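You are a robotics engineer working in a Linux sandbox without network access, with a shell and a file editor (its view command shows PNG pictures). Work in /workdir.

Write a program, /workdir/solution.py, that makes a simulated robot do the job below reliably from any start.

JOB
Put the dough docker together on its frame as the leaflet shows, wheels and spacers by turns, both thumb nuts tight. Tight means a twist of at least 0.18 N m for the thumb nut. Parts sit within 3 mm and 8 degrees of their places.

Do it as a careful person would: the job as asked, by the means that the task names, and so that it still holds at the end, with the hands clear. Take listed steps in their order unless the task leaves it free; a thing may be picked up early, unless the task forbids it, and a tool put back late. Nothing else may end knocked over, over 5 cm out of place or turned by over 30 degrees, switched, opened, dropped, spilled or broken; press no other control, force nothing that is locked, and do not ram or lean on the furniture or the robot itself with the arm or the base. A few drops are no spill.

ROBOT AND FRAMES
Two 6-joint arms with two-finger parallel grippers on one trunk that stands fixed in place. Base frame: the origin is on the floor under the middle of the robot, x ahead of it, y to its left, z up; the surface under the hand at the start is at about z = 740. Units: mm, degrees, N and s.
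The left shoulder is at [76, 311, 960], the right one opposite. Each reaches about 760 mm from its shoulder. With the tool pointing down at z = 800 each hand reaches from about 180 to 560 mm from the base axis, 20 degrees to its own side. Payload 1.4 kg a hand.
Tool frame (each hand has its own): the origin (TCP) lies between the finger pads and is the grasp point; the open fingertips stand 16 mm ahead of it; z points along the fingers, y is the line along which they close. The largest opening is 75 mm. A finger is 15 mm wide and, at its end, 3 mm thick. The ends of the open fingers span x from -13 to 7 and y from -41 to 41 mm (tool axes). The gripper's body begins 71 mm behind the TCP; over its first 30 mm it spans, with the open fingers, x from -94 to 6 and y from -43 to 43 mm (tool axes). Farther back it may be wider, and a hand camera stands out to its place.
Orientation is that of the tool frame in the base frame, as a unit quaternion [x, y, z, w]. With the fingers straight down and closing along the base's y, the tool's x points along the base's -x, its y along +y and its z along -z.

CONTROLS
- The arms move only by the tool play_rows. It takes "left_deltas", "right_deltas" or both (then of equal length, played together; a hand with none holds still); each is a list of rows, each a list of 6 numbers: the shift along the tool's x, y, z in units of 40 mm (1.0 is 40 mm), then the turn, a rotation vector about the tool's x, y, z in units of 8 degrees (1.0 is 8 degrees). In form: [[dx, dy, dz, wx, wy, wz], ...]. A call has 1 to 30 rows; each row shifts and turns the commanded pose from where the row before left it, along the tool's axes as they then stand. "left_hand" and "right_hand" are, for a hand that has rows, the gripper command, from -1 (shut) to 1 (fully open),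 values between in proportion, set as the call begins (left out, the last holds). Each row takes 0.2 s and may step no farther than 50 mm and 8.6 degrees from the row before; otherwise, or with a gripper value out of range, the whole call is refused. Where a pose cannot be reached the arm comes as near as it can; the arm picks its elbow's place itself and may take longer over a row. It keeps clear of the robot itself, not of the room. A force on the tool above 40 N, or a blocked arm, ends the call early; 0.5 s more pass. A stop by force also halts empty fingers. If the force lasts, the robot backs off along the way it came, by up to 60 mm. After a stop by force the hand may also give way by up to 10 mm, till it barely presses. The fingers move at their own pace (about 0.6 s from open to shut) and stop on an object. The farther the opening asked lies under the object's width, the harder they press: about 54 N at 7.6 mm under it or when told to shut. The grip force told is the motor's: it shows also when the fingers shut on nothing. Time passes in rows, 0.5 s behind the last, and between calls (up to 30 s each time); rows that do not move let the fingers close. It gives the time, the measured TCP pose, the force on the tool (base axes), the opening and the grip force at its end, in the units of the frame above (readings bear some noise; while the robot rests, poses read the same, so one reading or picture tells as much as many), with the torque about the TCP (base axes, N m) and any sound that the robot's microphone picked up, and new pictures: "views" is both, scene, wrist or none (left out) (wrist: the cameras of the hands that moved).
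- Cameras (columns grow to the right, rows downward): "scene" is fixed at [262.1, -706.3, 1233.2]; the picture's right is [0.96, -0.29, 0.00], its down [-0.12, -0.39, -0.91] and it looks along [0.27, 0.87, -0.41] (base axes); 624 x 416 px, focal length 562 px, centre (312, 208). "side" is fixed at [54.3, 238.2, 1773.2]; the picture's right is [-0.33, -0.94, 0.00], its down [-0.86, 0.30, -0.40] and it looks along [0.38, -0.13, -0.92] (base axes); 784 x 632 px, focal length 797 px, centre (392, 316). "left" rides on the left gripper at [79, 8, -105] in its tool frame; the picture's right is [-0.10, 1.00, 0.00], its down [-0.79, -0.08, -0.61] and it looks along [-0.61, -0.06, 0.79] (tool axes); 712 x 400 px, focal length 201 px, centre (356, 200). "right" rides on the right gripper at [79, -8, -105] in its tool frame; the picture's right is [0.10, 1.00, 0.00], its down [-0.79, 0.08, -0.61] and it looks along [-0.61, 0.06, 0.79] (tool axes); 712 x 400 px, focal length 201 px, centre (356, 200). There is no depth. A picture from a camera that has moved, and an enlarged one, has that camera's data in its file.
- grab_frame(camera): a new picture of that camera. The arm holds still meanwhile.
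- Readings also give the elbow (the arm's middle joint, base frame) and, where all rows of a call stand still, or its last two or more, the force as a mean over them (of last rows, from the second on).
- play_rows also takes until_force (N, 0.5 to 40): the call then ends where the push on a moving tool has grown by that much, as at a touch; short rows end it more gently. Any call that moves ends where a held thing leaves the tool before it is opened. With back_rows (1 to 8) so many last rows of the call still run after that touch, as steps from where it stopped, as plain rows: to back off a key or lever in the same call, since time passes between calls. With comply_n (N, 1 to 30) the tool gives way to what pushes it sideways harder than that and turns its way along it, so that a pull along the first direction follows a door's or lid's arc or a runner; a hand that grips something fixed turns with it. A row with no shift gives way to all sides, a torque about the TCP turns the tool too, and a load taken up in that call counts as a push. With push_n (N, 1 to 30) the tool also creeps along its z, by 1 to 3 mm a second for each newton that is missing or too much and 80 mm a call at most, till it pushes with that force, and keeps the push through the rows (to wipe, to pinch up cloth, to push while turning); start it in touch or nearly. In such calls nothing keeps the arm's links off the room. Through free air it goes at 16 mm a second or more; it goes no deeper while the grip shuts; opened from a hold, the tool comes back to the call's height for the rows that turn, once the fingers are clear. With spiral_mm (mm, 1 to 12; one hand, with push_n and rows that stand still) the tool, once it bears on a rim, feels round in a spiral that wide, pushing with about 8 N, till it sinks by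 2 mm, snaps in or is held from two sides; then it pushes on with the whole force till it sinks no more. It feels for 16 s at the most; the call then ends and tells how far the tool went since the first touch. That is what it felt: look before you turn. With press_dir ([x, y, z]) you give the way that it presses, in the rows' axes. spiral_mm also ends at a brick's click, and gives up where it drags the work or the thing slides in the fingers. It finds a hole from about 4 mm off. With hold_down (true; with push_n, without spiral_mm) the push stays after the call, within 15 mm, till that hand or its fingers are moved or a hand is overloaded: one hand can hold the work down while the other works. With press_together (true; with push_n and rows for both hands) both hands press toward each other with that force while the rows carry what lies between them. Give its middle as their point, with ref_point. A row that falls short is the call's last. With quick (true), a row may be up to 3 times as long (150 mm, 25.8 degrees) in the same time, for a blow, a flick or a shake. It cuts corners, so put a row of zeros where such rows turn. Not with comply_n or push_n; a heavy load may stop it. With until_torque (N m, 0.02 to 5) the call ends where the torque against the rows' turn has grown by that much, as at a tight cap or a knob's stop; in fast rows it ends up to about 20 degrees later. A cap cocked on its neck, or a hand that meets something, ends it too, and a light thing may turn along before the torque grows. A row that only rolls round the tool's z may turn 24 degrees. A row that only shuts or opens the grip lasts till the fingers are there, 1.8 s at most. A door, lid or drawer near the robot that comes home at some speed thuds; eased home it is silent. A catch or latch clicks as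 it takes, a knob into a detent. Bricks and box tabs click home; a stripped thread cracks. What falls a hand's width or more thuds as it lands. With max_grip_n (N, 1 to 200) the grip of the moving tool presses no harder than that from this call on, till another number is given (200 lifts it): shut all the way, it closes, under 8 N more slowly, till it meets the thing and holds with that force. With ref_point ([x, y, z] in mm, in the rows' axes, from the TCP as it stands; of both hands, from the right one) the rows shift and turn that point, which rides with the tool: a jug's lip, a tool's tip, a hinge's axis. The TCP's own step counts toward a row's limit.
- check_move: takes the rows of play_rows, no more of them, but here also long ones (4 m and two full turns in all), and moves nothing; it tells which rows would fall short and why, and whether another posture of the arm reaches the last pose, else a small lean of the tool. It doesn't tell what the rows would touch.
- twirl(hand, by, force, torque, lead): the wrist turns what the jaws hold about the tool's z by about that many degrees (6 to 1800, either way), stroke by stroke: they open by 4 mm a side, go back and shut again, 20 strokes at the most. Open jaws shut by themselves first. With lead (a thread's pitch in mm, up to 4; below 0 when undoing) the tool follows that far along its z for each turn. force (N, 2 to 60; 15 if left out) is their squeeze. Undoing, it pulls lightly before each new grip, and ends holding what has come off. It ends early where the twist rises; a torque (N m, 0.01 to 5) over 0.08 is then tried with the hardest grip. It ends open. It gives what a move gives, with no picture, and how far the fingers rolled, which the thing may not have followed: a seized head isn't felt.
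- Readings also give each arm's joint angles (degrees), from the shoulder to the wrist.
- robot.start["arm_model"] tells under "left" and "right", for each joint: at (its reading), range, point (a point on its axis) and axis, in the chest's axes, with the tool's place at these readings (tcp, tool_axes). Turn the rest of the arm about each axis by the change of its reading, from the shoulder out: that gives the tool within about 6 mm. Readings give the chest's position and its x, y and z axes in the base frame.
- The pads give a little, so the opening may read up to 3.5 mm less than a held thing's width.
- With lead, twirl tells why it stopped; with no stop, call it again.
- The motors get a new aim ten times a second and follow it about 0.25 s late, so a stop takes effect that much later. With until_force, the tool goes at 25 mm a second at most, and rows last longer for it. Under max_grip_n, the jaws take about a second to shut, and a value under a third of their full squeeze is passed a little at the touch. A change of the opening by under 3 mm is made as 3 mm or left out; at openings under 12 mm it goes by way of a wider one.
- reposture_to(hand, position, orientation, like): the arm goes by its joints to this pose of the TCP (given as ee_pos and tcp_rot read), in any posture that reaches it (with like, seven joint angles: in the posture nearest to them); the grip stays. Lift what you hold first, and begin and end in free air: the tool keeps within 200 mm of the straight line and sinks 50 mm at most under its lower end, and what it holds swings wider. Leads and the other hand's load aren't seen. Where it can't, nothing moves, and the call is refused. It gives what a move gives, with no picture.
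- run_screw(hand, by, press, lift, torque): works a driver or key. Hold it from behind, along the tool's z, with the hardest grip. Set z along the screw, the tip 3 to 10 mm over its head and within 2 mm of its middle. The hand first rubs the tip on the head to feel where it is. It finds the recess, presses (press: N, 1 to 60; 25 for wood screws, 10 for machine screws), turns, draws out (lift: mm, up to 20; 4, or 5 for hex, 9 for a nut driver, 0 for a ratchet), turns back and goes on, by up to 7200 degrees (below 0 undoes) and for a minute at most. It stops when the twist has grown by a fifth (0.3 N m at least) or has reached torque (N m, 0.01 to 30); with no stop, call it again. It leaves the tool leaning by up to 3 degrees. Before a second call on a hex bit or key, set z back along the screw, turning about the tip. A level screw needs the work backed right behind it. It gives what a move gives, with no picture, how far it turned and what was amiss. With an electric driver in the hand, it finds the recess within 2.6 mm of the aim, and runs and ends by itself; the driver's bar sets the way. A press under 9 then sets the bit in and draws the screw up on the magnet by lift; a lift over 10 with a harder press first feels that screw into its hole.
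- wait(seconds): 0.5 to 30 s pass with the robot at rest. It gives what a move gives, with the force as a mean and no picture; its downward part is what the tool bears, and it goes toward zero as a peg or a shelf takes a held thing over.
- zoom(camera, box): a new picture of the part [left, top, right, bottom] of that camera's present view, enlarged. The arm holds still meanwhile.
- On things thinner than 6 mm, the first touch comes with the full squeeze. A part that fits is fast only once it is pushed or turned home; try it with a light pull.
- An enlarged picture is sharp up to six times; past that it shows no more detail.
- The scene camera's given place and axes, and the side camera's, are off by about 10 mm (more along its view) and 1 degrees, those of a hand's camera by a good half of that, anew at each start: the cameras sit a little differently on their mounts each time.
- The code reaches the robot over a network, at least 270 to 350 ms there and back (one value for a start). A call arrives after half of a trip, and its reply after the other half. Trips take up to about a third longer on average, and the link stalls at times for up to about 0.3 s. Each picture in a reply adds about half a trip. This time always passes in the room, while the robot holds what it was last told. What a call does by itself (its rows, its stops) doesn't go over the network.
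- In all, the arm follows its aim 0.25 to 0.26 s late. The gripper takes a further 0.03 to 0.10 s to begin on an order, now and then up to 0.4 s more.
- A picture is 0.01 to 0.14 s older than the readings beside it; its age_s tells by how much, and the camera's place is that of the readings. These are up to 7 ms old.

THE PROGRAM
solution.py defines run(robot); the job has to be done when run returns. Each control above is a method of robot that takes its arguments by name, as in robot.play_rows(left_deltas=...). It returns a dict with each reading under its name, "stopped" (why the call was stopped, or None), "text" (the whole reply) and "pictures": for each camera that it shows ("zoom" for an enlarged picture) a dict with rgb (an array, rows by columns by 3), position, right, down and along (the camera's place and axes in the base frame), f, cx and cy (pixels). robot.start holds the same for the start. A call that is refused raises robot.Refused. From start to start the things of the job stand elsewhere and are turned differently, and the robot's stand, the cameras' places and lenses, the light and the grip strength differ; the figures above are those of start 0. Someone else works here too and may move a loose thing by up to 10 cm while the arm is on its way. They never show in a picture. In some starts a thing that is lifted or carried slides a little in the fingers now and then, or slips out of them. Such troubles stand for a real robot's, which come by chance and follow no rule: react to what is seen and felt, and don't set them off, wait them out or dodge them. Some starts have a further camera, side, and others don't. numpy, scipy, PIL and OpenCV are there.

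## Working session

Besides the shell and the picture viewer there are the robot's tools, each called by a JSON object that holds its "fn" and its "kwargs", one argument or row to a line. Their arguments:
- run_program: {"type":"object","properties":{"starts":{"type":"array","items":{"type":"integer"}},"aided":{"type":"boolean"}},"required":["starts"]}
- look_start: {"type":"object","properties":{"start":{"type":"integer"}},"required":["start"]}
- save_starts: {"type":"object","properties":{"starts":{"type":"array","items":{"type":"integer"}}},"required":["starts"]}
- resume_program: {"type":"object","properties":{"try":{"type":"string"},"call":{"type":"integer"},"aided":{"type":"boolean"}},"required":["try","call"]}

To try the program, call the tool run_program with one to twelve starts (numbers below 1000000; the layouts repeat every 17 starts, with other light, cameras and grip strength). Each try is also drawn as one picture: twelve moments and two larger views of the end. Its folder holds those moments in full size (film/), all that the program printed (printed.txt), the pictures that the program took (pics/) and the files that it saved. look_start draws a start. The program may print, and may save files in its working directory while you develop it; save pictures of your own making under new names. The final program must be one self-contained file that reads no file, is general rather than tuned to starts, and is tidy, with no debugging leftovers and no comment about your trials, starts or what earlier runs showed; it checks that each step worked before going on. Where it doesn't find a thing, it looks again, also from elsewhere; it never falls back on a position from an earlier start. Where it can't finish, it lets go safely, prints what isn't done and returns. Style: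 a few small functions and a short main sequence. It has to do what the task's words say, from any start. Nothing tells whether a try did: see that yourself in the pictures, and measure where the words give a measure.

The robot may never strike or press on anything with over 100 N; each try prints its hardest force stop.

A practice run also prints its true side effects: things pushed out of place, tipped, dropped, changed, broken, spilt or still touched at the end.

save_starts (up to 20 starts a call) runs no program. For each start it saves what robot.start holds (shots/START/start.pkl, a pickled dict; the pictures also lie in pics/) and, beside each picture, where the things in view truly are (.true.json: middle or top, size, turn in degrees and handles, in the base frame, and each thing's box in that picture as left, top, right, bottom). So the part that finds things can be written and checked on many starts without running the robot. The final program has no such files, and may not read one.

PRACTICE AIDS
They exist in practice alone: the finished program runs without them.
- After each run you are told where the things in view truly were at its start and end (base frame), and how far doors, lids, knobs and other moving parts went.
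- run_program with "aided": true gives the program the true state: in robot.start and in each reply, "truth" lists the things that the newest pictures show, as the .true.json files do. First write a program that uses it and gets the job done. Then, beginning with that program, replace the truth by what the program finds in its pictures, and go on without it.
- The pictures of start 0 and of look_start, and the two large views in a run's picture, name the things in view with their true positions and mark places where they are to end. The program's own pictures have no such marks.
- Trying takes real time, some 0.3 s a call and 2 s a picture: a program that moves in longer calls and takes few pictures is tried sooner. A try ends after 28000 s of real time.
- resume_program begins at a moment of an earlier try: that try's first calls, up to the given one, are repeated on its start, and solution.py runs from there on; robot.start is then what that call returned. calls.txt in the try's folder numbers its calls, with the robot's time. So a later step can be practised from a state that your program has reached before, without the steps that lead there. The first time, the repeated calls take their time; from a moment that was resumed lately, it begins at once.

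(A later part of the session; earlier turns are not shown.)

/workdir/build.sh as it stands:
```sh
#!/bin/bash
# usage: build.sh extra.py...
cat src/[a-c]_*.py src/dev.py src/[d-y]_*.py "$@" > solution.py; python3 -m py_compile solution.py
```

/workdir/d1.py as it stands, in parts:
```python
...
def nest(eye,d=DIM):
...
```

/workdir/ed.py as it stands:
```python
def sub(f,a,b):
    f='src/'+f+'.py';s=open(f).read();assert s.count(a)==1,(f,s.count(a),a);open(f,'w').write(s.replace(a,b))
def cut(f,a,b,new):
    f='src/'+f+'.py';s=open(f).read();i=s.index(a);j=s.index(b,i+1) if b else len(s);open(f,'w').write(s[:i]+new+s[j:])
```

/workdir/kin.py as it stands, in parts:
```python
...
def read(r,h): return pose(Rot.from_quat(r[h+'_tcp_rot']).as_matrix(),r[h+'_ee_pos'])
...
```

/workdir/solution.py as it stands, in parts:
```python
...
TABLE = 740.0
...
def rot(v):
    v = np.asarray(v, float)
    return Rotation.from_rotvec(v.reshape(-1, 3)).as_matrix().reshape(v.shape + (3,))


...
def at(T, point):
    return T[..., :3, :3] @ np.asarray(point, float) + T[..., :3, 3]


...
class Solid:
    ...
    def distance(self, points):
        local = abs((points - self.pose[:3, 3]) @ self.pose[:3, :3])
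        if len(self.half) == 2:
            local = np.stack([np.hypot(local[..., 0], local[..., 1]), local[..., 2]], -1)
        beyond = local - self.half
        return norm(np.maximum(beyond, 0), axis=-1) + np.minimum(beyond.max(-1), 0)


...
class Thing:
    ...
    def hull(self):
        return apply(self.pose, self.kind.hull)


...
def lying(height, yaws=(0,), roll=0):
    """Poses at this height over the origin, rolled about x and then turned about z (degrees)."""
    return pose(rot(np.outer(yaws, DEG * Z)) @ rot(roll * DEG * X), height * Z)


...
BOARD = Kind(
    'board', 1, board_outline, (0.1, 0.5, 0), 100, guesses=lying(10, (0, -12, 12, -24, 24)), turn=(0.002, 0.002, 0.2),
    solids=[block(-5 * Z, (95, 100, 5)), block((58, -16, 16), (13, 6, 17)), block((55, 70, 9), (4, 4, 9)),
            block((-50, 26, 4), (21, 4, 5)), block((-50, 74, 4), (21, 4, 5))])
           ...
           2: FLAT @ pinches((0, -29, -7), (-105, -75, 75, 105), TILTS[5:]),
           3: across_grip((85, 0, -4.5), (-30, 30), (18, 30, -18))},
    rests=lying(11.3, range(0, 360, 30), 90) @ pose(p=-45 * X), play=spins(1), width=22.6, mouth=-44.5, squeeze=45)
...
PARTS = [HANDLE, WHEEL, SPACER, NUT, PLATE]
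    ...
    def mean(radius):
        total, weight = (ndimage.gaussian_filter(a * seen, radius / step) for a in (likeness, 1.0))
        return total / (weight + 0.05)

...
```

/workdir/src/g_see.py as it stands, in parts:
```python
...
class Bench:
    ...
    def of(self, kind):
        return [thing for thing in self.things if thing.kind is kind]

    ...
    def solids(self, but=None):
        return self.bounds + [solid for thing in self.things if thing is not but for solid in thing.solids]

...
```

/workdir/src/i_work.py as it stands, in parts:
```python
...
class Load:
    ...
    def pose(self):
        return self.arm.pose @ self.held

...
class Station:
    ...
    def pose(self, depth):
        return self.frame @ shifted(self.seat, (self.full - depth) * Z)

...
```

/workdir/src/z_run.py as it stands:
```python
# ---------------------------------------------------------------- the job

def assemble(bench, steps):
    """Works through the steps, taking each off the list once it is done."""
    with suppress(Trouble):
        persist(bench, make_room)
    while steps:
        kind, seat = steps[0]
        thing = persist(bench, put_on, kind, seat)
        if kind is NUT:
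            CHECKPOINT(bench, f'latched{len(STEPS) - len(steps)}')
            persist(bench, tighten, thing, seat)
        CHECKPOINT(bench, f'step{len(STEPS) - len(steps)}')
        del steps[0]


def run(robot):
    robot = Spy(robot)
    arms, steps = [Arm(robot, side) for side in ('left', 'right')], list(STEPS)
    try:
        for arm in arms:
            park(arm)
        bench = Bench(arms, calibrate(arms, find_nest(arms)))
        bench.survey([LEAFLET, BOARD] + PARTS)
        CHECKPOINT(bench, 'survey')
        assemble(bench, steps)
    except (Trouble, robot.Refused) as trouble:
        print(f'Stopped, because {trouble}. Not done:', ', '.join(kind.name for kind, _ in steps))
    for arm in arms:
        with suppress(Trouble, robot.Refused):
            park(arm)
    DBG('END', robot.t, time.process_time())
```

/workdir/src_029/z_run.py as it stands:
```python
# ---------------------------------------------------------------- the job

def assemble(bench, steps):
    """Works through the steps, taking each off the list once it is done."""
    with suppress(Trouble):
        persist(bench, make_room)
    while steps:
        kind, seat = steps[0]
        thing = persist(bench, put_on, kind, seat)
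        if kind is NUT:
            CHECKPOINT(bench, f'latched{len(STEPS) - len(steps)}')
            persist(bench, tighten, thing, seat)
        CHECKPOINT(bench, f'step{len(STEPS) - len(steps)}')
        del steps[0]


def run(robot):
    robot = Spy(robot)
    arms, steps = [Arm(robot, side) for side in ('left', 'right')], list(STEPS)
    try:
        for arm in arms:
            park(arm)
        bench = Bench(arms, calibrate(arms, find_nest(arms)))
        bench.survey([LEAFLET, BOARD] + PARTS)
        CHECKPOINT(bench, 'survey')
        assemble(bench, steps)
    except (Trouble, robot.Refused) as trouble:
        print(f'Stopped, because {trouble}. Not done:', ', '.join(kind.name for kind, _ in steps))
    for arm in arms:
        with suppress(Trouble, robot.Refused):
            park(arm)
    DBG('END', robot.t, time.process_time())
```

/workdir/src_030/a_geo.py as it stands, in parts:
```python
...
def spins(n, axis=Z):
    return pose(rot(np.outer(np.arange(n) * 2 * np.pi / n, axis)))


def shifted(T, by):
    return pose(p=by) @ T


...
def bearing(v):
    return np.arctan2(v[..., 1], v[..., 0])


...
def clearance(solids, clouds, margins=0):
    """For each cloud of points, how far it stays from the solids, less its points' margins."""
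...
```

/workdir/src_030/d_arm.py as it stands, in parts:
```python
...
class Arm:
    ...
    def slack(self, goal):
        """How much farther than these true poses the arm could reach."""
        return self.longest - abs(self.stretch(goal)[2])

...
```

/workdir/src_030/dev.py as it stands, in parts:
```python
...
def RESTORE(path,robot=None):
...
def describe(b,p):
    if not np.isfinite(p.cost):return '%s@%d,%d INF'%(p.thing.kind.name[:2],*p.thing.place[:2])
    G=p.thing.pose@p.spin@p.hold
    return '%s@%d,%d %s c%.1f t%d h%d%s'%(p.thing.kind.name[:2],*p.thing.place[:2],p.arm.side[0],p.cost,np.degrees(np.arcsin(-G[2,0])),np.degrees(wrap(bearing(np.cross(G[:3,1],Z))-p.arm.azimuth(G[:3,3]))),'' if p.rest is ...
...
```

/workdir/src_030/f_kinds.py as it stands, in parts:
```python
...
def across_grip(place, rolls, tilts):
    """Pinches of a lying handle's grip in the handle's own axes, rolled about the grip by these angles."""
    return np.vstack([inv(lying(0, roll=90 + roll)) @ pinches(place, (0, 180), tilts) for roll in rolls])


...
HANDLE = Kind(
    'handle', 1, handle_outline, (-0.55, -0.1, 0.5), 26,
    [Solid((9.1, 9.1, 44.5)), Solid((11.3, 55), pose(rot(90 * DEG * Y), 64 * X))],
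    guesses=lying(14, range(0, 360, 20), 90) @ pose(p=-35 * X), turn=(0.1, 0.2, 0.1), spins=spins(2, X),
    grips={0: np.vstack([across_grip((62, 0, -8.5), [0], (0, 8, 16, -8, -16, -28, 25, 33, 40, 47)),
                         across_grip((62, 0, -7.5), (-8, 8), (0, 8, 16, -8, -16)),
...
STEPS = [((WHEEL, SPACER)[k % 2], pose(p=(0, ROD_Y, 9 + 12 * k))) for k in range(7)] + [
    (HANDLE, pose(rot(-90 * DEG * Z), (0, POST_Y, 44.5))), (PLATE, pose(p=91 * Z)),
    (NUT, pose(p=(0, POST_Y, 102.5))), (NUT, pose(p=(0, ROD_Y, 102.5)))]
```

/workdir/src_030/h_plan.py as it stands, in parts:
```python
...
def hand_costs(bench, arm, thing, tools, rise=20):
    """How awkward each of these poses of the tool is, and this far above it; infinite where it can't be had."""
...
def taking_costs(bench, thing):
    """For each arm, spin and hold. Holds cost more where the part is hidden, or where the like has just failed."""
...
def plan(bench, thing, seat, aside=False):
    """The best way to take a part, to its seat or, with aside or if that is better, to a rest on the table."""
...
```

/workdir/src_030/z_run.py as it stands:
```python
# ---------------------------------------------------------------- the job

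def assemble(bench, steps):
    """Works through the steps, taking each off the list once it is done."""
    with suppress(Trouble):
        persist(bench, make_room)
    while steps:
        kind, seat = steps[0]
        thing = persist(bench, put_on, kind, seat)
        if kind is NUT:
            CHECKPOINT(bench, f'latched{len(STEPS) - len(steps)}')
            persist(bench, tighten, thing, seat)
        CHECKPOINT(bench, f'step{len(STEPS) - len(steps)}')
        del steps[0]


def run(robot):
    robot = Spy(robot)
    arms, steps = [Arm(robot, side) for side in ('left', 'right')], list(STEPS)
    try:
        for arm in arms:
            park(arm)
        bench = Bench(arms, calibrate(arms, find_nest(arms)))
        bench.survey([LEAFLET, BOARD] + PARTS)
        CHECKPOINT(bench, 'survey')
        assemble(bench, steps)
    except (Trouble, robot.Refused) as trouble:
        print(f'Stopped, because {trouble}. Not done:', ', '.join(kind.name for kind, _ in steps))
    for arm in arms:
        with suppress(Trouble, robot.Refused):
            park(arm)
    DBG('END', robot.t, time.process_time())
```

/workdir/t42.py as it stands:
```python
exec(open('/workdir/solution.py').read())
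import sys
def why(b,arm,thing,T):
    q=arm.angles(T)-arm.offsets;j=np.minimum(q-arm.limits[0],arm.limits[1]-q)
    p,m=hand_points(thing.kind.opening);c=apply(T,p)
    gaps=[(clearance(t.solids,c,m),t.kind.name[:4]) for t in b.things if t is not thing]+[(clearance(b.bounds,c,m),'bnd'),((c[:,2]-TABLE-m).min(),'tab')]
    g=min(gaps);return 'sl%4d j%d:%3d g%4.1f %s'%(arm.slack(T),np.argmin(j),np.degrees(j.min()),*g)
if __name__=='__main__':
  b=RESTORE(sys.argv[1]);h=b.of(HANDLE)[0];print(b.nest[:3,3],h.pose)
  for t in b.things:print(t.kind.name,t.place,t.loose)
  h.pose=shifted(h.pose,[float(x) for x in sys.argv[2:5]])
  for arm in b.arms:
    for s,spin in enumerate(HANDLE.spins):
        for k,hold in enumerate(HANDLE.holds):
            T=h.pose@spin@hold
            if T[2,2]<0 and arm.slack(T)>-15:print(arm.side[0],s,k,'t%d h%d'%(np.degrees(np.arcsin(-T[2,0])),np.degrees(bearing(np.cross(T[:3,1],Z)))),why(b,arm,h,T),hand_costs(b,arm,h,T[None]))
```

```bash
cd /workdir && cat > t52.py <<'E'
exec(open('t42.py').read().split("if __name__")[0])
np.set_printoptions(precision=1)
for cp,off in (('survey',(0,0,0)),('survey',(3,-3,0)),('survey',(6,-3,0)),('step6',(0,0,0)),('step6',(3,-3,0)),('step6',(6,-3,0))):
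    b=RESTORE(f'runs/{sys.argv[1]}/cp_{cp}.pkl');h=b.of(HANDLE)[0];h.pose=shifted(h.pose,off)
    print(cp,h.place,describe(b,plan(b,h,STEPS[7][1])),'|',describe(b,plan(b,h,STEPS[7][1],aside=True)), 'covered',clearance(b.solids(h),h.hull+9*Z))
    c=taking_costs(b,h)
    for a,arm in enumerate(b.arms):
      for s,spin in enumerate(HANDLE.spins):
        for k,hold in enumerate(HANDLE.holds):
            T=h.pose@spin@hold
            if T[2,2]<0 and arm.slack(T)>-12 and k>=85:print('   ',arm.side[0],s,k,'t%d h%d'%(np.degrees(np.arcsin(-T[2,0])),np.degrees(bearing(np.cross(T[:3,1],Z)))),why(b,arm,h,T),hand_costs(b,arm,h,T[None]),c[a,s,k].round(1))
E
python3 t52.py 031_start77
```

```text
survey [679.4 -41.4 751.5] ha@679,-41 INF | ha@679,-41 INF covered 13.84679852555626
    l 0 87 t15 h-87 sl   0 j2: 28 g-0.5 tab [inf] inf
    l 0 89 t25 h-87 sl  18 j1: 44 g-0.1 tab [inf] inf
    l 0 90 t-15 h92 sl  19 j5: 12 g-1.1 tab [inf] inf
survey [682.4 -44.4 751.5] ha@682,-44 INF | ha@682,-44 INF covered 11.426377708062027
    l 0 87 t15 h-87 sl  -3 j2: 20 g-0.5 tab [inf] inf
    l 0 89 t25 h-87 sl  14 j2: 42 g-0.1 tab [inf] inf
    l 0 90 t-15 h92 sl  15 j5: 12 g-1.1 tab [inf] inf
survey [685.4 -44.4 751.5] ha@685,-44 INF | ha@685,-44 INF covered 8.839360836548671
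    l 0 87 t15 h-87 sl  -5 j2: 11 g-0.5 tab [inf] inf
    l 0 89 t25 h-87 sl  11 j2: 40 g-0.1 tab [inf] inf
    l 0 90 t-15 h92 sl  12 j5: 12 g-1.1 tab [inf] inf
step6 [683.2 -43.9 751.8] ha@683,-43 INF | ha@683,-43 INF covered 11.276026961461922
    l 0 87 t14 h-86 sl   0 j2: 27 g-1.5 whee [inf] inf
    l 0 89 t24 h-86 sl  19 j1: 45 g-3.4 whee [inf] inf
    l 0 90 t-14 h93 sl  22 j5: 11 g-0.1 tab [inf] inf
step6 [686.2 -46.9 751.8] ha@686,-46 INF | ha@686,-46 INF covered 8.85560614396769
    l 0 87 t14 h-86 sl  -3 j2: 19 g 0.5 tab [inf] inf
    l 0 89 t24 h-86 sl  15 j2: 43 g-3.4 whee [inf] inf
    l 0 90 t-14 h93 sl  19 j5: 10 g-0.1 tab [inf] inf
step6 [689.2 -46.9 751.8] ha@689,-46 INF | ha@689,-46 INF covered 6.268589272454333
    l 0 87 t14 h-86 sl  -6 j2: 11 g 0.5 tab [inf] inf
    l 0 89 t24 h-86 sl  12 j2: 41 g-3.4 whee [inf] inf
    l 0 90 t-14 h93 sl  16 j5: 11 g-0.1 tab [inf] inf
```

```bash
cd /workdir && cat t43.py; cat t47.py
```

```text
exec(open('/workdir/solution.py').read())
import sys,glob
for f in sorted(glob.glob(f'runs/{sys.argv[1]}/cp_survey.pkl'))[int(sys.argv[2])::2]:
    b=RESTORE(f);out=[];t0=time.time()
    def rest(p):p.thing.pose=p.rest if not .7<p.rest[2,2]<.99 else pose(p=[*p.rest[:2,3],740-p.thing.kind.mouth]);p.thing.moved=True
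    for t in b.loose(HANDLE):
        if b.crowds(t,SPACER,15) or plan(b,t,dict(STEPS)[HANDLE]).rest is not None:
            p=plan(b,t,dict(STEPS)[t.kind],True);out.append('A '+describe(b,p))
            if p.cost<np.inf:rest(p)
    for kind,seat in STEPS:
        if not b.loose(kind):out.append('missing');continue
        for k in range(3):
            p=min((plan(b,t,seat) for t in b.loose(kind)),key=lambda p:p.cost)
            if p.cost>5 or p.rest is not None or kind is HANDLE:out.append(describe(b,p)+(' roll%d'%np.degrees(np.arcsin(p.hold[2,2])) if kind is HANDLE else ''))
            if p.rest is None:break
            rest(p)
        p.thing.pose=b.nest@seat;p.thing.loose=False
    print(f.split('/')[1],' | '.join(out),'%.0fs'%(time.time()-t0),flush=True)
exec(open('/workdir/t42.py').read().split("if __name__")[0])
b=RESTORE('runs/012_start9/cp_survey.pkl');h=b.of(HANDLE)[0];L=b.arms[0]
print(describe(b,plan(b,h,dict(STEPS)[HANDLE])))
s=b.of(SPACER)[0];print(s.place)
for tilt in (50,55,60,64):
  for side in(-1,1):
    P=raking(s,L,tilt,side);print(tilt,side,[why(b,L,s,T) for T in P],hand_costs(b,L,s,P))
    print('   tips',[at(P[0],(-1.5,k*17,13.5)).round() for k in(-1,1)])
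out=unit((s.place-L.base)*[1,1,0]);T=s.pose
for d in(0,20,30,40,50,70,90):
    s.pose=shifted(T,-d*out);print(d,describe(b,plan(b,s,STEPS[5][1])))
```

```bash
cd /workdir && for s in 70 74; do echo == $s; awk '/SEATED handle/{f=1} f{print} /SEATED side/{exit}' runs/031_start$s/log.txt | cut -c1-170 | head -40; done; echo == 72; awk '/SEATED handle/{f=1} f{print} /SEATED side/{exit}' runs/031_start72/log.txt | cut -c1-170 | head -90
```

```text
== 70
SEATED handle t 634.50
CHECKPOINT step7 call 396 time 634.50
plan si@513,291 l c3.5 t43 h86 t 634.50
  identify side plate [513.13 291.19] 1.00 [510.75 290.37 760.22]
  neighbour board 0.82 [ 0.72  1.53 -3.01]
  approach [-2.38 -0.82  1.13] 1.77 cost 1.01
  measure side plate 0.93 [-0.08 -3.82  0.84] [-0.24  0.06 -0.38]
  at hold [-1.2  -0.8  -0.38]
  width 24.80
  STOPPED play_rows stopped in row 3 (left hand): the held thing left the tool; the commanded pose is now the measured one
TROUBLE the left arm was stopped: stopped in row 3 (left hand): the held thing left the tool; the commanded pose is now the measured one
view left (-25, 250, 1040, 22) ['side plate']
  identify side plate [510.57 292.18] 0.99 [529.25 290.89 756.53]
plan si@527,290 l c6.8 t43 h87 t 664.80
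  identify side plate [527.91 290.73] 1.00 [524.68 289.42 760.26]
  neighbour board 0.83 [-0.37 -0.67 -2.72]
  neighbour thumb nut 1.00 [ 0.69 -1.63 -2.88]
  approach [-3.22 -1.31  2.35] 1.75 cost 0.98
  measure side plate 0.95 [-0.12 -1.84  0.44] [-0.2   0.11 -0.11]
  at hold [-1.33  0.4  -0.23]
  width 25.20
  measure side plate 0.91 [-1.16 -0.33  0.4 ] [ 0.5  -0.39 -0.18]
  descent cost 1.21 gap 1 heading -90.38
  measure side plate 0.95 [-2.04  0.52 -2.12] [-0.09 -0.23 -0.35]
  sight 0.83 [-1.43 -1.02  1.21] [-0.74  0.19  0.35] error [-0.13  4.12  7.74] miss [-1.71  1.69 -7.41] 
  sight 0.78 [-1.5  -1.31  1.07] [-0.69  0.17  0.3 ] error [-0.05  4.42  7.99] miss [-1.71  1.68 -7.31] 
  measure side plate 0.93 [-0.41  0.48 -1.07] [ 0.04 -0.28 -0.01]
  sight 0.76 [-1.72 -2.44  0.46] [-0.62  0.36  0.28] error [-1.77  0.73  6.08] miss [-1.95 -0.41  1.4 ] 
  measure side plate 0.96 [-0.32  0.27 -0.13] [ 0.09 -0.14 -0.03]
  sight 0.76 [-1.75 -1.29  0.68] [-0.6   0.29  0.22] error [-1.48 -0.16  1.56] miss [-1.52  1.07 -2.26] 
  measure side plate 0.95 [-0.71  0.03 -0.48] [-0.02 -0.04 -0.21]
  sight 0.72 [-0.85 -0.32  0.49] [-0.58  0.31  0.24] error [-0.94 -0.29  4.39] miss [0.05 0.68 0.13] 
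  peck [ 0.13 -0.76 -4.2 ]
  measure side plate 0.86 [-0.35  0.23 -0.46] [-0.08 -0.03  0.1 ]
  sight 0.77 [-1.22 -0.54  0.29] [-0.53  0.28  0.15] error [ 0.15 -0.31 -4.46] miss [0.14 0.3  0.89] 
  before [ -0.59  -1.09 -12.04]
  lower 13 0 [  1.04   0.21 -14.61] [2.9, -1.4, 0.5]
  down 18.00 [  0.83   0.56 -17.21] [2.0, -1.3, 0.5]
  sight 0.67 [-0.91  0.99  0.77] [-0.57  0.32  0.13] miss [ 1.59 -0.37  0.65] 
  measure side plate 0.90 [-0.63 -0.74 -0.68] [ 2.44 -0.03 -0.8 ]
== 74
SEATED handle t 666.20
CHECKPOINT step7 call 453 time 666.20
plan si@454,269 l c3.0 t41 h-85 t 666.20
  identify side plate [454.34 269.71] 0.97 [452.76 266.54 759.66]
  neighbour board 0.85 [-1.66 -1.79 -2.12]
  approach [-1.58 -3.17 -3.03] 2.14 cost 0.96
  measure side plate 0.96 [-0.1   1.51  1.66] [-0.84 -0.46 -0.34]
  at hold [-0.95 -1.71  0.39]
  width 25.00
  STOPPED play_rows stopped in row 3 (left hand): the held thing left the tool; the commanded pose is now the measured one
TROUBLE the left arm was stopped: stopped in row 3 (left hand): the held thing left the tool; the commanded pose is now the measured one
view left (-25, 250, 1040, 22) ['side plate']
  identify side plate [452.88 268.06] 0.99 [454.51 269.12 760.45]
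plan si@453,268 l c3.2 t43 h91 t 695.20
  identify side plate [453.11 268.99] 1.00 [448.63 271.06 761.65]
  neighbour board 0.87 [-1.01  3.44 -1.32]
  approach [-4.48  2.07 -0.71] 1.54 cost 1.13
  measure side plate 0.99 [-0.38 -1.01  0.27] [-0.29  0.07 -0.12]
  at hold [-0.47 -0.34 -1.2 ]
  width 25.00
  measure side plate 0.88 [-1.1   2.73 -0.79] [ 0.37 -0.01  0.2 ]
  descent cost 1.16 gap 1 heading -89.00
  measure side plate 0.98 [-0.1   1.35  0.6 ] [-0.2   0.29  0.07]
  sight 0.85 [-0.89 -2.28 -0.07] [-0.56  0.7   0.34] error [ 0.19  7.33 12.28] miss [-0.79  3.5  -4.12] 
  sight 0.82 [-0.87 -2.27 -0.03] [-0.61  0.74  0.31] error [ 0.13  7.32 12.24] miss [-0.81  3.51 -4.13] 
  measure side plate 0.95 [-0.32 -0.17  0.4 ] [-0.07  0.23  0.24]
  sight 0.73 [-1.2  -1.97  0.09] [-0.57  0.69  0.3 ] error [-0.11 -0.53  1.08] miss [-0.48 -0.55 -2.79] 
  peck [-0.13  0.51 -4.28]
  measure side plate 0.93 [-0.24 -0.07  0.49] [-0.03  0.23  0.06]
  sight 0.72 [-1.24 -1.78  0.27] [-0.53  0.53  0.29] error [-0.43  0.26 -3.97] miss [-0.92 -0.06 -1.12] 
  before [  0.44  -0.17 -10.29]
  lower 13 0 [ -0.02   0.04 -17.12] [-0.1, 0.2, -0.8]
  down 18.00 [ -0.54   0.09 -18.72] [-3.3, 2.1, -1.0]
  sight 0.75 [-1.42 -1.67 -0.28] [-0.33  0.47  0.32] miss [-0.13 -0.63  2.02] 
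  measure side plate 0.90 [-0.39  0.38  0.21] [ 3.15  0.29 -0.18]
  found [-0.38  0.39  0.  ] 18.80 for 19.00 3.16
SEATED side plate t 742.80
== 72
SEATED handle t 848.50
CHECKPOINT step7 call 587 time 848.50
plan si@500,324 l c8.1 t50 h84 t 848.50
  identify side plate [500.24 324.25] 0.80 [492.56 327.74 758.41]
  neighbour board 0.68 [-1.41 -2.87 -5.5 ]
  approach [-7.67  3.48 -3.82] 2.68 cost 2.21
  measure side plate 0.59 [0.48 1.88 0.77] [-0.62  0.38  0.96]
  at hold [-0.57  0.24  1.11]
  width 25.10
  measure side plate 0.55 [-0.3   0.46  2.57] [-1.79  0.36  0.54]
TROUBLE the side plate is not where it should be
plan si@492,326 l c11.3 t49 h84 t 877.00
  identify side plate [492.99 326.68] 0.78 [490.27 326.2  758.34]
  neighbour board 0.71 [-0.59 -2.1  -6.55]
  approach [-2.72 -0.48 -0.33] 0.54 cost 7.37
  measure side plate 0.70 [ 0.03 -6.47 -0.86] [1.02 0.09 0.32]
  at hold [-1.01  0.33  0.37]
  width 25.10
  measure side plate 0.99 [-1.95 -1.14  0.55] [ 1.05  0.36 -0.54]
  descent cost 1.70 gap 1 heading -86.73
  measure side plate 0.95 [ 2.38 -1.07  1.56] [0.36 0.31 0.16]
  sight 0.84 [ 2.77 -2.66  0.66] [-1.57  0.09 -0.3 ] error [-4.04  3.6   6.77] miss [-1.26  0.9  -8.33] 
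  sight 0.65 [ 2.63 -2.79  0.54] [-1.47  0.1  -0.29] error [-3.9   3.74  6.9 ] miss [-1.26  0.9  -8.33] 
  measure side plate 0.96 [ 0.53 -1.11  0.07] [ 0.16 -0.01  0.09]
  sight 0.79 [ 2.9  -2.11 -0.81] [-1.23  0.08 -0.3 ] error [ 1.66 -0.25  1.1 ] miss [ 1.81  0.44 -4.08] 
  measure side plate 0.95 [ 0.81 -0.47 -0.28] [0.19 0.01 0.03]
  sight 0.76 [ 2.77 -1.39 -0.7 ] [-1.15  0.09 -0.39] error [ 1.96 -0.1   2.41] miss [ 1.7   0.6  -1.44] 
  measure side plate 0.97 [ 0.99 -0.27  0.71] [0.14 0.17 0.1 ]
  sight 0.75 [ 2.25 -1.73 -0.48] [-0.99  0.04 -0.48] error [2.27 0.32 3.31] miss [ 1.67 -0.02 -0.42] 
  measure side plate 0.94 [ 0.99 -0.36 -0.28] [ 0.12 -0.08  0.19]
  sight 0.76 [ 2.13 -3.45 -0.97] [-0.84  0.08 -0.48] error [ 2.82 -0.16 12.  ] miss [ 2.62 -1.62  7.44] 
  measure side plate 0.97 [ 1.01 -0.31 -0.31] [ 0.09 -0.01  0.17]
  sight 0.74 [ 1.97 -3.1  -1.38] [-0.77  0.14 -0.47] error [ 1.52 -0.85  8.74] miss [ 1.24 -0.36  4.35] 
  measure side plate 0.93 [ 0.74 -0.65  0.37] [ 0.22  0.08 -0.03]
  sight 0.73 [ 1.66 -3.35 -1.12] [-0.72  0.01 -0.54] error [ 1.28 -0.55  2.67] miss [ 0.91 -0.74 -1.02] 
  measure side plate 0.96 [ 0.44 -0.62 -0.44] [ 0.08 -0.04 -0.01]
  sight 0.81 [ 1.7  -2.96 -0.84] [-0.78 -0.   -0.57] error [-0.17 -0.19  0.05] miss [-0.16  0.07 -3.59] 
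  peck [ 0.99 -0.2  -0.68]
  measure side plate 0.95 [ 0.59 -0.43  0.25] [ 0.09 -0.05  0.1 ]
  sight 0.74 [ 2.28 -2.5  -0.63] [-0.74 -0.02 -0.64] error [ 0.28 -0.47  2.44] miss [ 0.85  0.05 -1.27] 
  peck [-0.59  0.88 -4.85]
  before [ -0.25   1.48 -18.63]
  lower 13 0 [  0.41   2.48 -11.42] [-3.2, 1.6, -2.3]
  measure side plate 0.98 [ 0.11 -0.56 -1.5 ] [ 0.07 -0.37  0.18]
  sight 0.82 [ 2.38 -1.26 -1.05] [-0.76  0.04 -0.65] error [ 0.71  0.25 -9.53] miss [ 0.94  1.26 -2.87] 
  before [ 0.71  0.25 -9.53]
  lower 13 1 [ -0.75  -0.53 -13.47] [2.5, 0.0, -0.4]
  before [ 0.6   1.04 -9.64]
  lower 13 2 [  0.36   0.06 -13.47] [2.2, 0.5, 1.9]
  before [ 2.65 -1.33  0.25]
  lower 13 3 [ 4.35 -3.86 -1.08] [-6.0, 3.5, 2.1]
  before [ 2.19 -3.33 -0.3 ]
  lower 13 4 [ 2.89 -5.   -1.71] [-10.2, 4.9, 3.4]
  before [ 2.33 -3.15 -0.4 ]
  lower 13 5 [ 5.09 -6.13 -0.29] [2.3, -0.4, 5.9]
  before [ 3.4  -2.11 -0.26]
  lower 13 6 [  0.39  -0.15 -14.23] [-6.7, 3.9, 1.2]
  measure side plate 0.96 [ 0.98 -0.54  0.11] [-0.03  0.25  0.19]
  sight 0.84 [ 1.02 -3.08 -1.76] [-0.74  0.1  -0.63] error [ 0.95 -0.09 -3.21] miss [ 0.07 -1.17  3.  ] 
  before [ -0.56  -0.04 -12.22]
  lower 13 7 [  0.03  -0.12 -12.62] [2.7, -0.6, 1.6]
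  before [ 1.12  2.24 -9.62]
  lower 13 8 [  1.75   1.17 -12.96] [0.9, 0.5, 0.5]
  before [-0.86  0.81 -9.25]
  lower 13 9 [ -0.48   0.75 -12.71] [0.8, 1.0, -0.9]
  before [-0.49 -0.07 -9.18]
  lower 13 10 [  0.7   -0.07 -12.35] [6.4, -1.0, 3.0]
  before [  0.59   2.42 -13.79]
  lower 13 11 [  0.18   1.4  -17.63] [4.1, -1.5, -0.1]
  down 18.00 [ -0.79   0.62 -18.34] [-1.0, 0.9, -0.1]
  sight 0.73 [ 0.56 -0.99 -2.08] [-0.71  0.09 -0.84] miss [ 1.54 -1.22  2.41] 
  measure side plate 0.70 [ 0.71 -1.63  0.07] [ 3.28 -0.3   0.4 ]
  found [ 0.66 -1.64  0.  ] 18.95 for 19.00 3.30
SEATED side plate t 1014.60
```

```bash
cd /workdir && cat > t53.py <<'E'
exec(open('t42.py').read().split("if __name__")[0])
np.set_printoptions(precision=1,linewidth=220)
rolls=(12,16,20,24,28);tilts=(-45,-35,-25,-15,15,25,32,39,46,52)
for run,cp in (('031_start77','survey'),('031_start77','step6'),('030_start60','survey')):
  b=RESTORE(f'runs/{run}/cp_{cp}.pkl');h=b.of(HANDLE)[0]
  if cp=='survey':h.pose=shifted(h.pose,(3,-3,0)if '77' in run else (3,-10,0))
  print(run,cp,h.place,h.pose[2,:3])
  for x in (85,100,50):
   for arm in b.arms:
    C=np.array([[min(hand_costs(b,arm,h,h.pose@HANDLE.spins[:,None]@across_grip((x,0,-4.5),(-r,r),[t])).ravel()) for t in tilts] for r in rolls])
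    if np.isfinite(C).any():print(' x',x,arm.side,'tilts',tilts);[print('    ',r,c) for r,c in zip(rolls,C)]
E
python3 t53.py
```

```text
031_start77 survey [682.4 -44.4 751.5] [-0.  1.  0.]
 x 85 left tilts (-45, -35, -25, -15, 15, 25, 32, 39, 46, 52)
     12 [inf inf inf inf inf inf inf inf inf inf]
     16 [inf inf inf inf inf inf inf inf inf inf]
     20 [inf inf inf inf inf inf inf inf inf inf]
     24 [inf inf inf inf inf inf inf 3.8 inf inf]
     28 [inf inf inf inf inf 8.1 5.3 4.3 inf inf]
 x 100 left tilts (-45, -35, -25, -15, 15, 25, 32, 39, 46, 52)
     12 [inf inf inf inf inf inf inf inf inf inf]
     16 [inf inf inf inf inf inf inf inf inf inf]
     20 [inf inf inf inf inf inf inf inf inf inf]
     24 [inf inf 6.9 8.3 inf inf 4.4 3.1 inf inf]
     28 [inf inf inf inf inf 7.  5.2 4.2 inf inf]
 x 50 left tilts (-45, -35, -25, -15, 15, 25, 32, 39, 46, 52)
     12 [inf inf inf inf inf inf inf inf inf inf]
     16 [inf inf inf inf inf inf inf inf inf inf]
     20 [inf inf inf inf inf inf inf inf inf inf]
     24 [inf inf inf inf inf inf inf inf inf inf]
     28 [inf inf inf inf inf inf inf 5.3 4.1 inf]
031_start77 step6 [683.2 -43.9 751.8] [0.  1.  0.1]
 x 85 left tilts (-45, -35, -25, -15, 15, 25, 32, 39, 46, 52)
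     12 [inf inf inf inf inf inf inf inf inf inf]
     16 [inf inf inf inf inf inf inf inf inf inf]
     20 [inf inf inf inf inf inf inf inf inf inf]
     24 [inf inf 3.4 4.4 inf inf 3.4 2.3 inf inf]
     28 [inf inf 5.2 5.3 inf inf inf inf inf inf]
 x 100 left tilts (-45, -35, -25, -15, 15, 25, 32, 39, 46, 52)
     12 [inf inf inf inf inf inf inf inf inf inf]
     16 [inf inf inf inf inf inf inf inf inf inf]
     20 [inf inf 4.8 inf inf inf inf 3.  inf inf]
     24 [inf inf 2.9 3.2 inf 5.  2.4 2.  inf inf]
     28 [inf inf 4.6 4.6 inf inf inf inf inf inf]
 x 50 left tilts (-45, -35, -25, -15, 15, 25, 32, 39, 46, 52)
     12 [inf inf inf inf inf inf inf inf inf inf]
     16 [inf inf inf inf inf inf inf inf inf inf]
     20 [inf inf inf inf inf inf inf inf inf inf]
     24 [inf inf inf inf inf inf inf inf 3.3 inf]
     28 [inf inf 8.5 9.8 inf inf inf inf inf inf]
 x 50 right tilts (-45, -35, -25, -15, 15, 25, 32, 39, 46, 52)
     12 [inf inf inf inf inf inf inf inf inf inf]
     16 [inf inf inf inf inf inf inf inf inf inf]
     20 [inf inf inf inf inf inf inf inf inf inf]
     24 [inf inf inf inf inf inf inf inf inf inf]
     28 [inf inf inf inf inf inf inf inf 7.6 inf]
030_start60 survey [680.5 -53.5 752.4] [-0.  1.  0.]
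 x 85 left tilts (-45, -35, -25, -15, 15, 25, 32, 39, 46, 52)
     12 [inf inf inf inf inf inf inf inf inf inf]
     16 [inf inf inf inf inf inf inf inf inf inf]
     20 [inf inf inf inf inf inf inf inf inf inf]
     24 [inf inf inf inf inf inf inf inf inf inf]
     28 [inf inf inf inf inf inf 4.3 3.4 inf inf]
 x 100 left tilts (-45, -35, -25, -15, 15, 25, 32, 39, 46, 52)
     12 [inf inf inf inf inf inf inf inf inf inf]
     16 [inf inf inf inf inf inf inf inf inf inf]
     20 [inf inf inf inf inf inf inf inf inf inf]
     24 [inf inf inf inf inf inf inf 3.5 inf inf]
     28 [inf inf inf inf inf 5.8 4.1 3.4 inf inf]
 x 50 left tilts (-45, -35, -25, -15, 15, 25, 32, 39, 46, 52)
     12 [inf inf inf inf inf inf inf inf inf inf]
     16 [inf inf inf inf inf inf inf inf inf inf]
     20 [inf inf inf inf inf inf inf inf inf inf]
     24 [inf inf inf inf inf inf inf inf inf inf]
     28 [inf inf inf inf inf inf inf 6.  3.6 inf]
 x 50 right tilts (-45, -35, -25, -15, 15, 25, 32, 39, 46, 52)
     12 [inf inf inf inf inf inf inf inf inf inf]
     16 [inf inf inf inf inf inf inf inf inf inf]
     20 [inf inf inf inf inf inf inf inf inf inf]
     24 [inf inf inf inf inf inf inf inf inf inf]
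     28 [inf inf inf inf inf inf inf inf 5.2 inf]
```

```bash
cd /workdir && python3 - <<'E'
from ed import *
sub('f_kinds','''           3: across_grip((85, 0, -4.5), (-30, 30), (18, 30, -18))},''',
'''           3: np.vstack([across_grip((85, 0, -4.5), (-29, 29), (18, 30, -18)),
                         across_grip((98, 0, -4.5), (-27, -23, -14, 14, 23, 27), (-22, 32, 39))])},''')
E
./build.sh src/z_run.py; cat > t54.py <<'E'
# random places for a part in real benches: how often is there no hold?
exec(open('solution.py').read())
import sys,glob
def DBG(*a):pass
kind={k.name[:2]:k for k in PARTS}[sys.argv[1]];rng=np.random.default_rng(int(sys.argv[2]));N=int(sys.argv[3])
F=sorted(glob.glob('runs/03[01]_*/cp_survey.pkl'));res=[]
def sample():
  while True:
    f=F[rng.integers(len(F))];b=RESTORE(f)
    if not b.of(kind):continue
    t=b.of(kind)[0];bd=b.of(BOARD)[0]
    p=np.array([rng.uniform(290,b.nest[0,3]+215),b.nest[1,3]+rng.uniform(-250 if kind is not HANDLE else -60,460),TABLE])
    T=pose(rot(rng.uniform(0,6.283)*Z),p)@(lying(11.3,roll=90+rng.uniform(-2.5,2.5))[0]@pose(p=-55*X) if kind is HANDLE else lying(-kind.mouth)[0])
    t.pose=T
    if clearance(b.solids(t),t.hull)<3:
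        t.pose=shifted(T,10*Z)
        if clearance(b.solids(t),t.hull+Z)<0.5 or bd.solids[0].distance(at(T,[55*X*(kind is HANDLE)])+5*Z).min()>-4:continue
    return f,b,t
if __name__=='__main__':
  for n in range(N):
    f,b,t=sample();c=taking_costs(b,t).min();m=t.hull.mean(0)
    res.append((f,t.pose,c))
    if c>9:print(f[5:16],'nest',b.nest[:2,3].round(),'at',m.round(),'yaw %d'%np.degrees(bearing(t.pose[:3,0])),'cost %.1f'%c,'reach %d'%min(norm((m-a.base)[:2]) for a in b.arms),flush=True)
  pickle.dump(res,open(f'/tmp/mc_{sys.argv[1]}_{sys.argv[2]}.pkl','wb'));print('inf',sum(r[2]==np.inf for r in res),'of',N)
E
(time python3 t54.py ha 1 150 > o1.txt & python3 t54.py ha 2 150 > o2.txt; wait); cat o1.txt o2.txt
```

```text
Traceback (most recent call last):
  File "/workdir/t54.py", line 21, in <module>
    f,b,t=sample();c=taking_costs(b,t).min();m=t.hull.mean(0)
          ~~~~~~^^
  File "/workdir/t54.py", line 17, in sample
    if clearance(b.solids(t),t.hull+Z)<0.5 or bd.solids[0].distance(at(T,[55*X*(kind is HANDLE)])+5*Z).min()>-4:continue
                                                                    ~~^^^^^^^^^^^^^^^^^^^^^^^^^^^
  File "<string>", line 59, in at
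ValueError: matmul: Input operand 1 has a mismatch in its core dimension 0, with gufunc signature (n?,k),(k,m?)->(n?,m?) (size 1 is different from 3)
Traceback (most recent call last):
  File "/workdir/t54.py", line 21, in <module>
    f,b,t=sample();c=taking_costs(b,t).min();m=t.hull.mean(0)
          ~~~~~~^^
  File "/workdir/t54.py", line 17, in sample
    if clearance(b.solids(t),t.hull+Z)<0.5 or bd.solids[0].distance(at(T,[55*X*(kind is HANDLE)])+5*Z).min()>-4:continue
                                                                    ~~^^^^^^^^^^^^^^^^^^^^^^^^^^^
  File "<string>", line 59, in at
ValueError: matmul: Input operand 1 has a mismatch in its core dimension 0, with gufunc signature (n?,k),(k,m?)->(n?,m?) (size 1 is different from 3)

real	0m0.685s
user	0m0.595s
sys	0m0.094s
```

```bash
cd /workdir && sed -i 's/bd.solids\[0\].distance(at(T,\[55\*X\*(kind is HANDLE)\])+5\*Z).min()>-4/bd.solids[0].distance(np.r_[t.hull.mean(0)[:2],745])>-4/' t54.py; (time python3 t54.py ha 1 150 > o1.txt & python3 t54.py ha 2 150 > o2.txt; wait); cat o1.txt o2.txt
```

```text
031_start72 nest [559. -40.] at [735. 244. 751.] yaw -19 cost inf reach 677
031_start72 nest [559. -40.] at [719. 272. 751.] yaw 63 cost inf reach 660
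031_start78 nest [513. -51.] at [696. 380. 751.] yaw 132 cost inf reach 641
030_start60 nest [548. -12.] at [736. 384. 751.] yaw 52 cost inf reach 680
030_start60 nest [548. -12.] at [725. 279. 751.] yaw 82 cost inf reach 665
031_start72 nest [559. -40.] at [727. 399. 751.] yaw -82 cost inf reach 674
031_start77 nest [549. -11.] at [726. 348. 751.] yaw 75 cost inf reach 668
030_start53 nest [507. -60.] at [681. 374. 751.] yaw -95 cost inf reach 625
inf 8 of 150
030_start60 nest [548. -12.] at [698. 419. 751.] yaw 21 cost inf reach 648
031_start72 nest [559. -40.] at [750. 314. 751.] yaw -103 cost inf reach 690
031_start79 nest [546.  -8.] at [731. 319. 751.] yaw -27 cost inf reach 671
030_start51 nest [503.  45.] at [697. 438. 751.] yaw 127 cost inf reach 652
031_start72 nest [559. -40.] at [708. 229. 751.] yaw 20 cost inf reach 652
030_start55 nest [557. -43.] at [784. 351. 751.] yaw -152 cost 9.7 reach 725
inf 5 of 150
real	0m24.490s
user	0m23.768s
sys	0m0.577s
```

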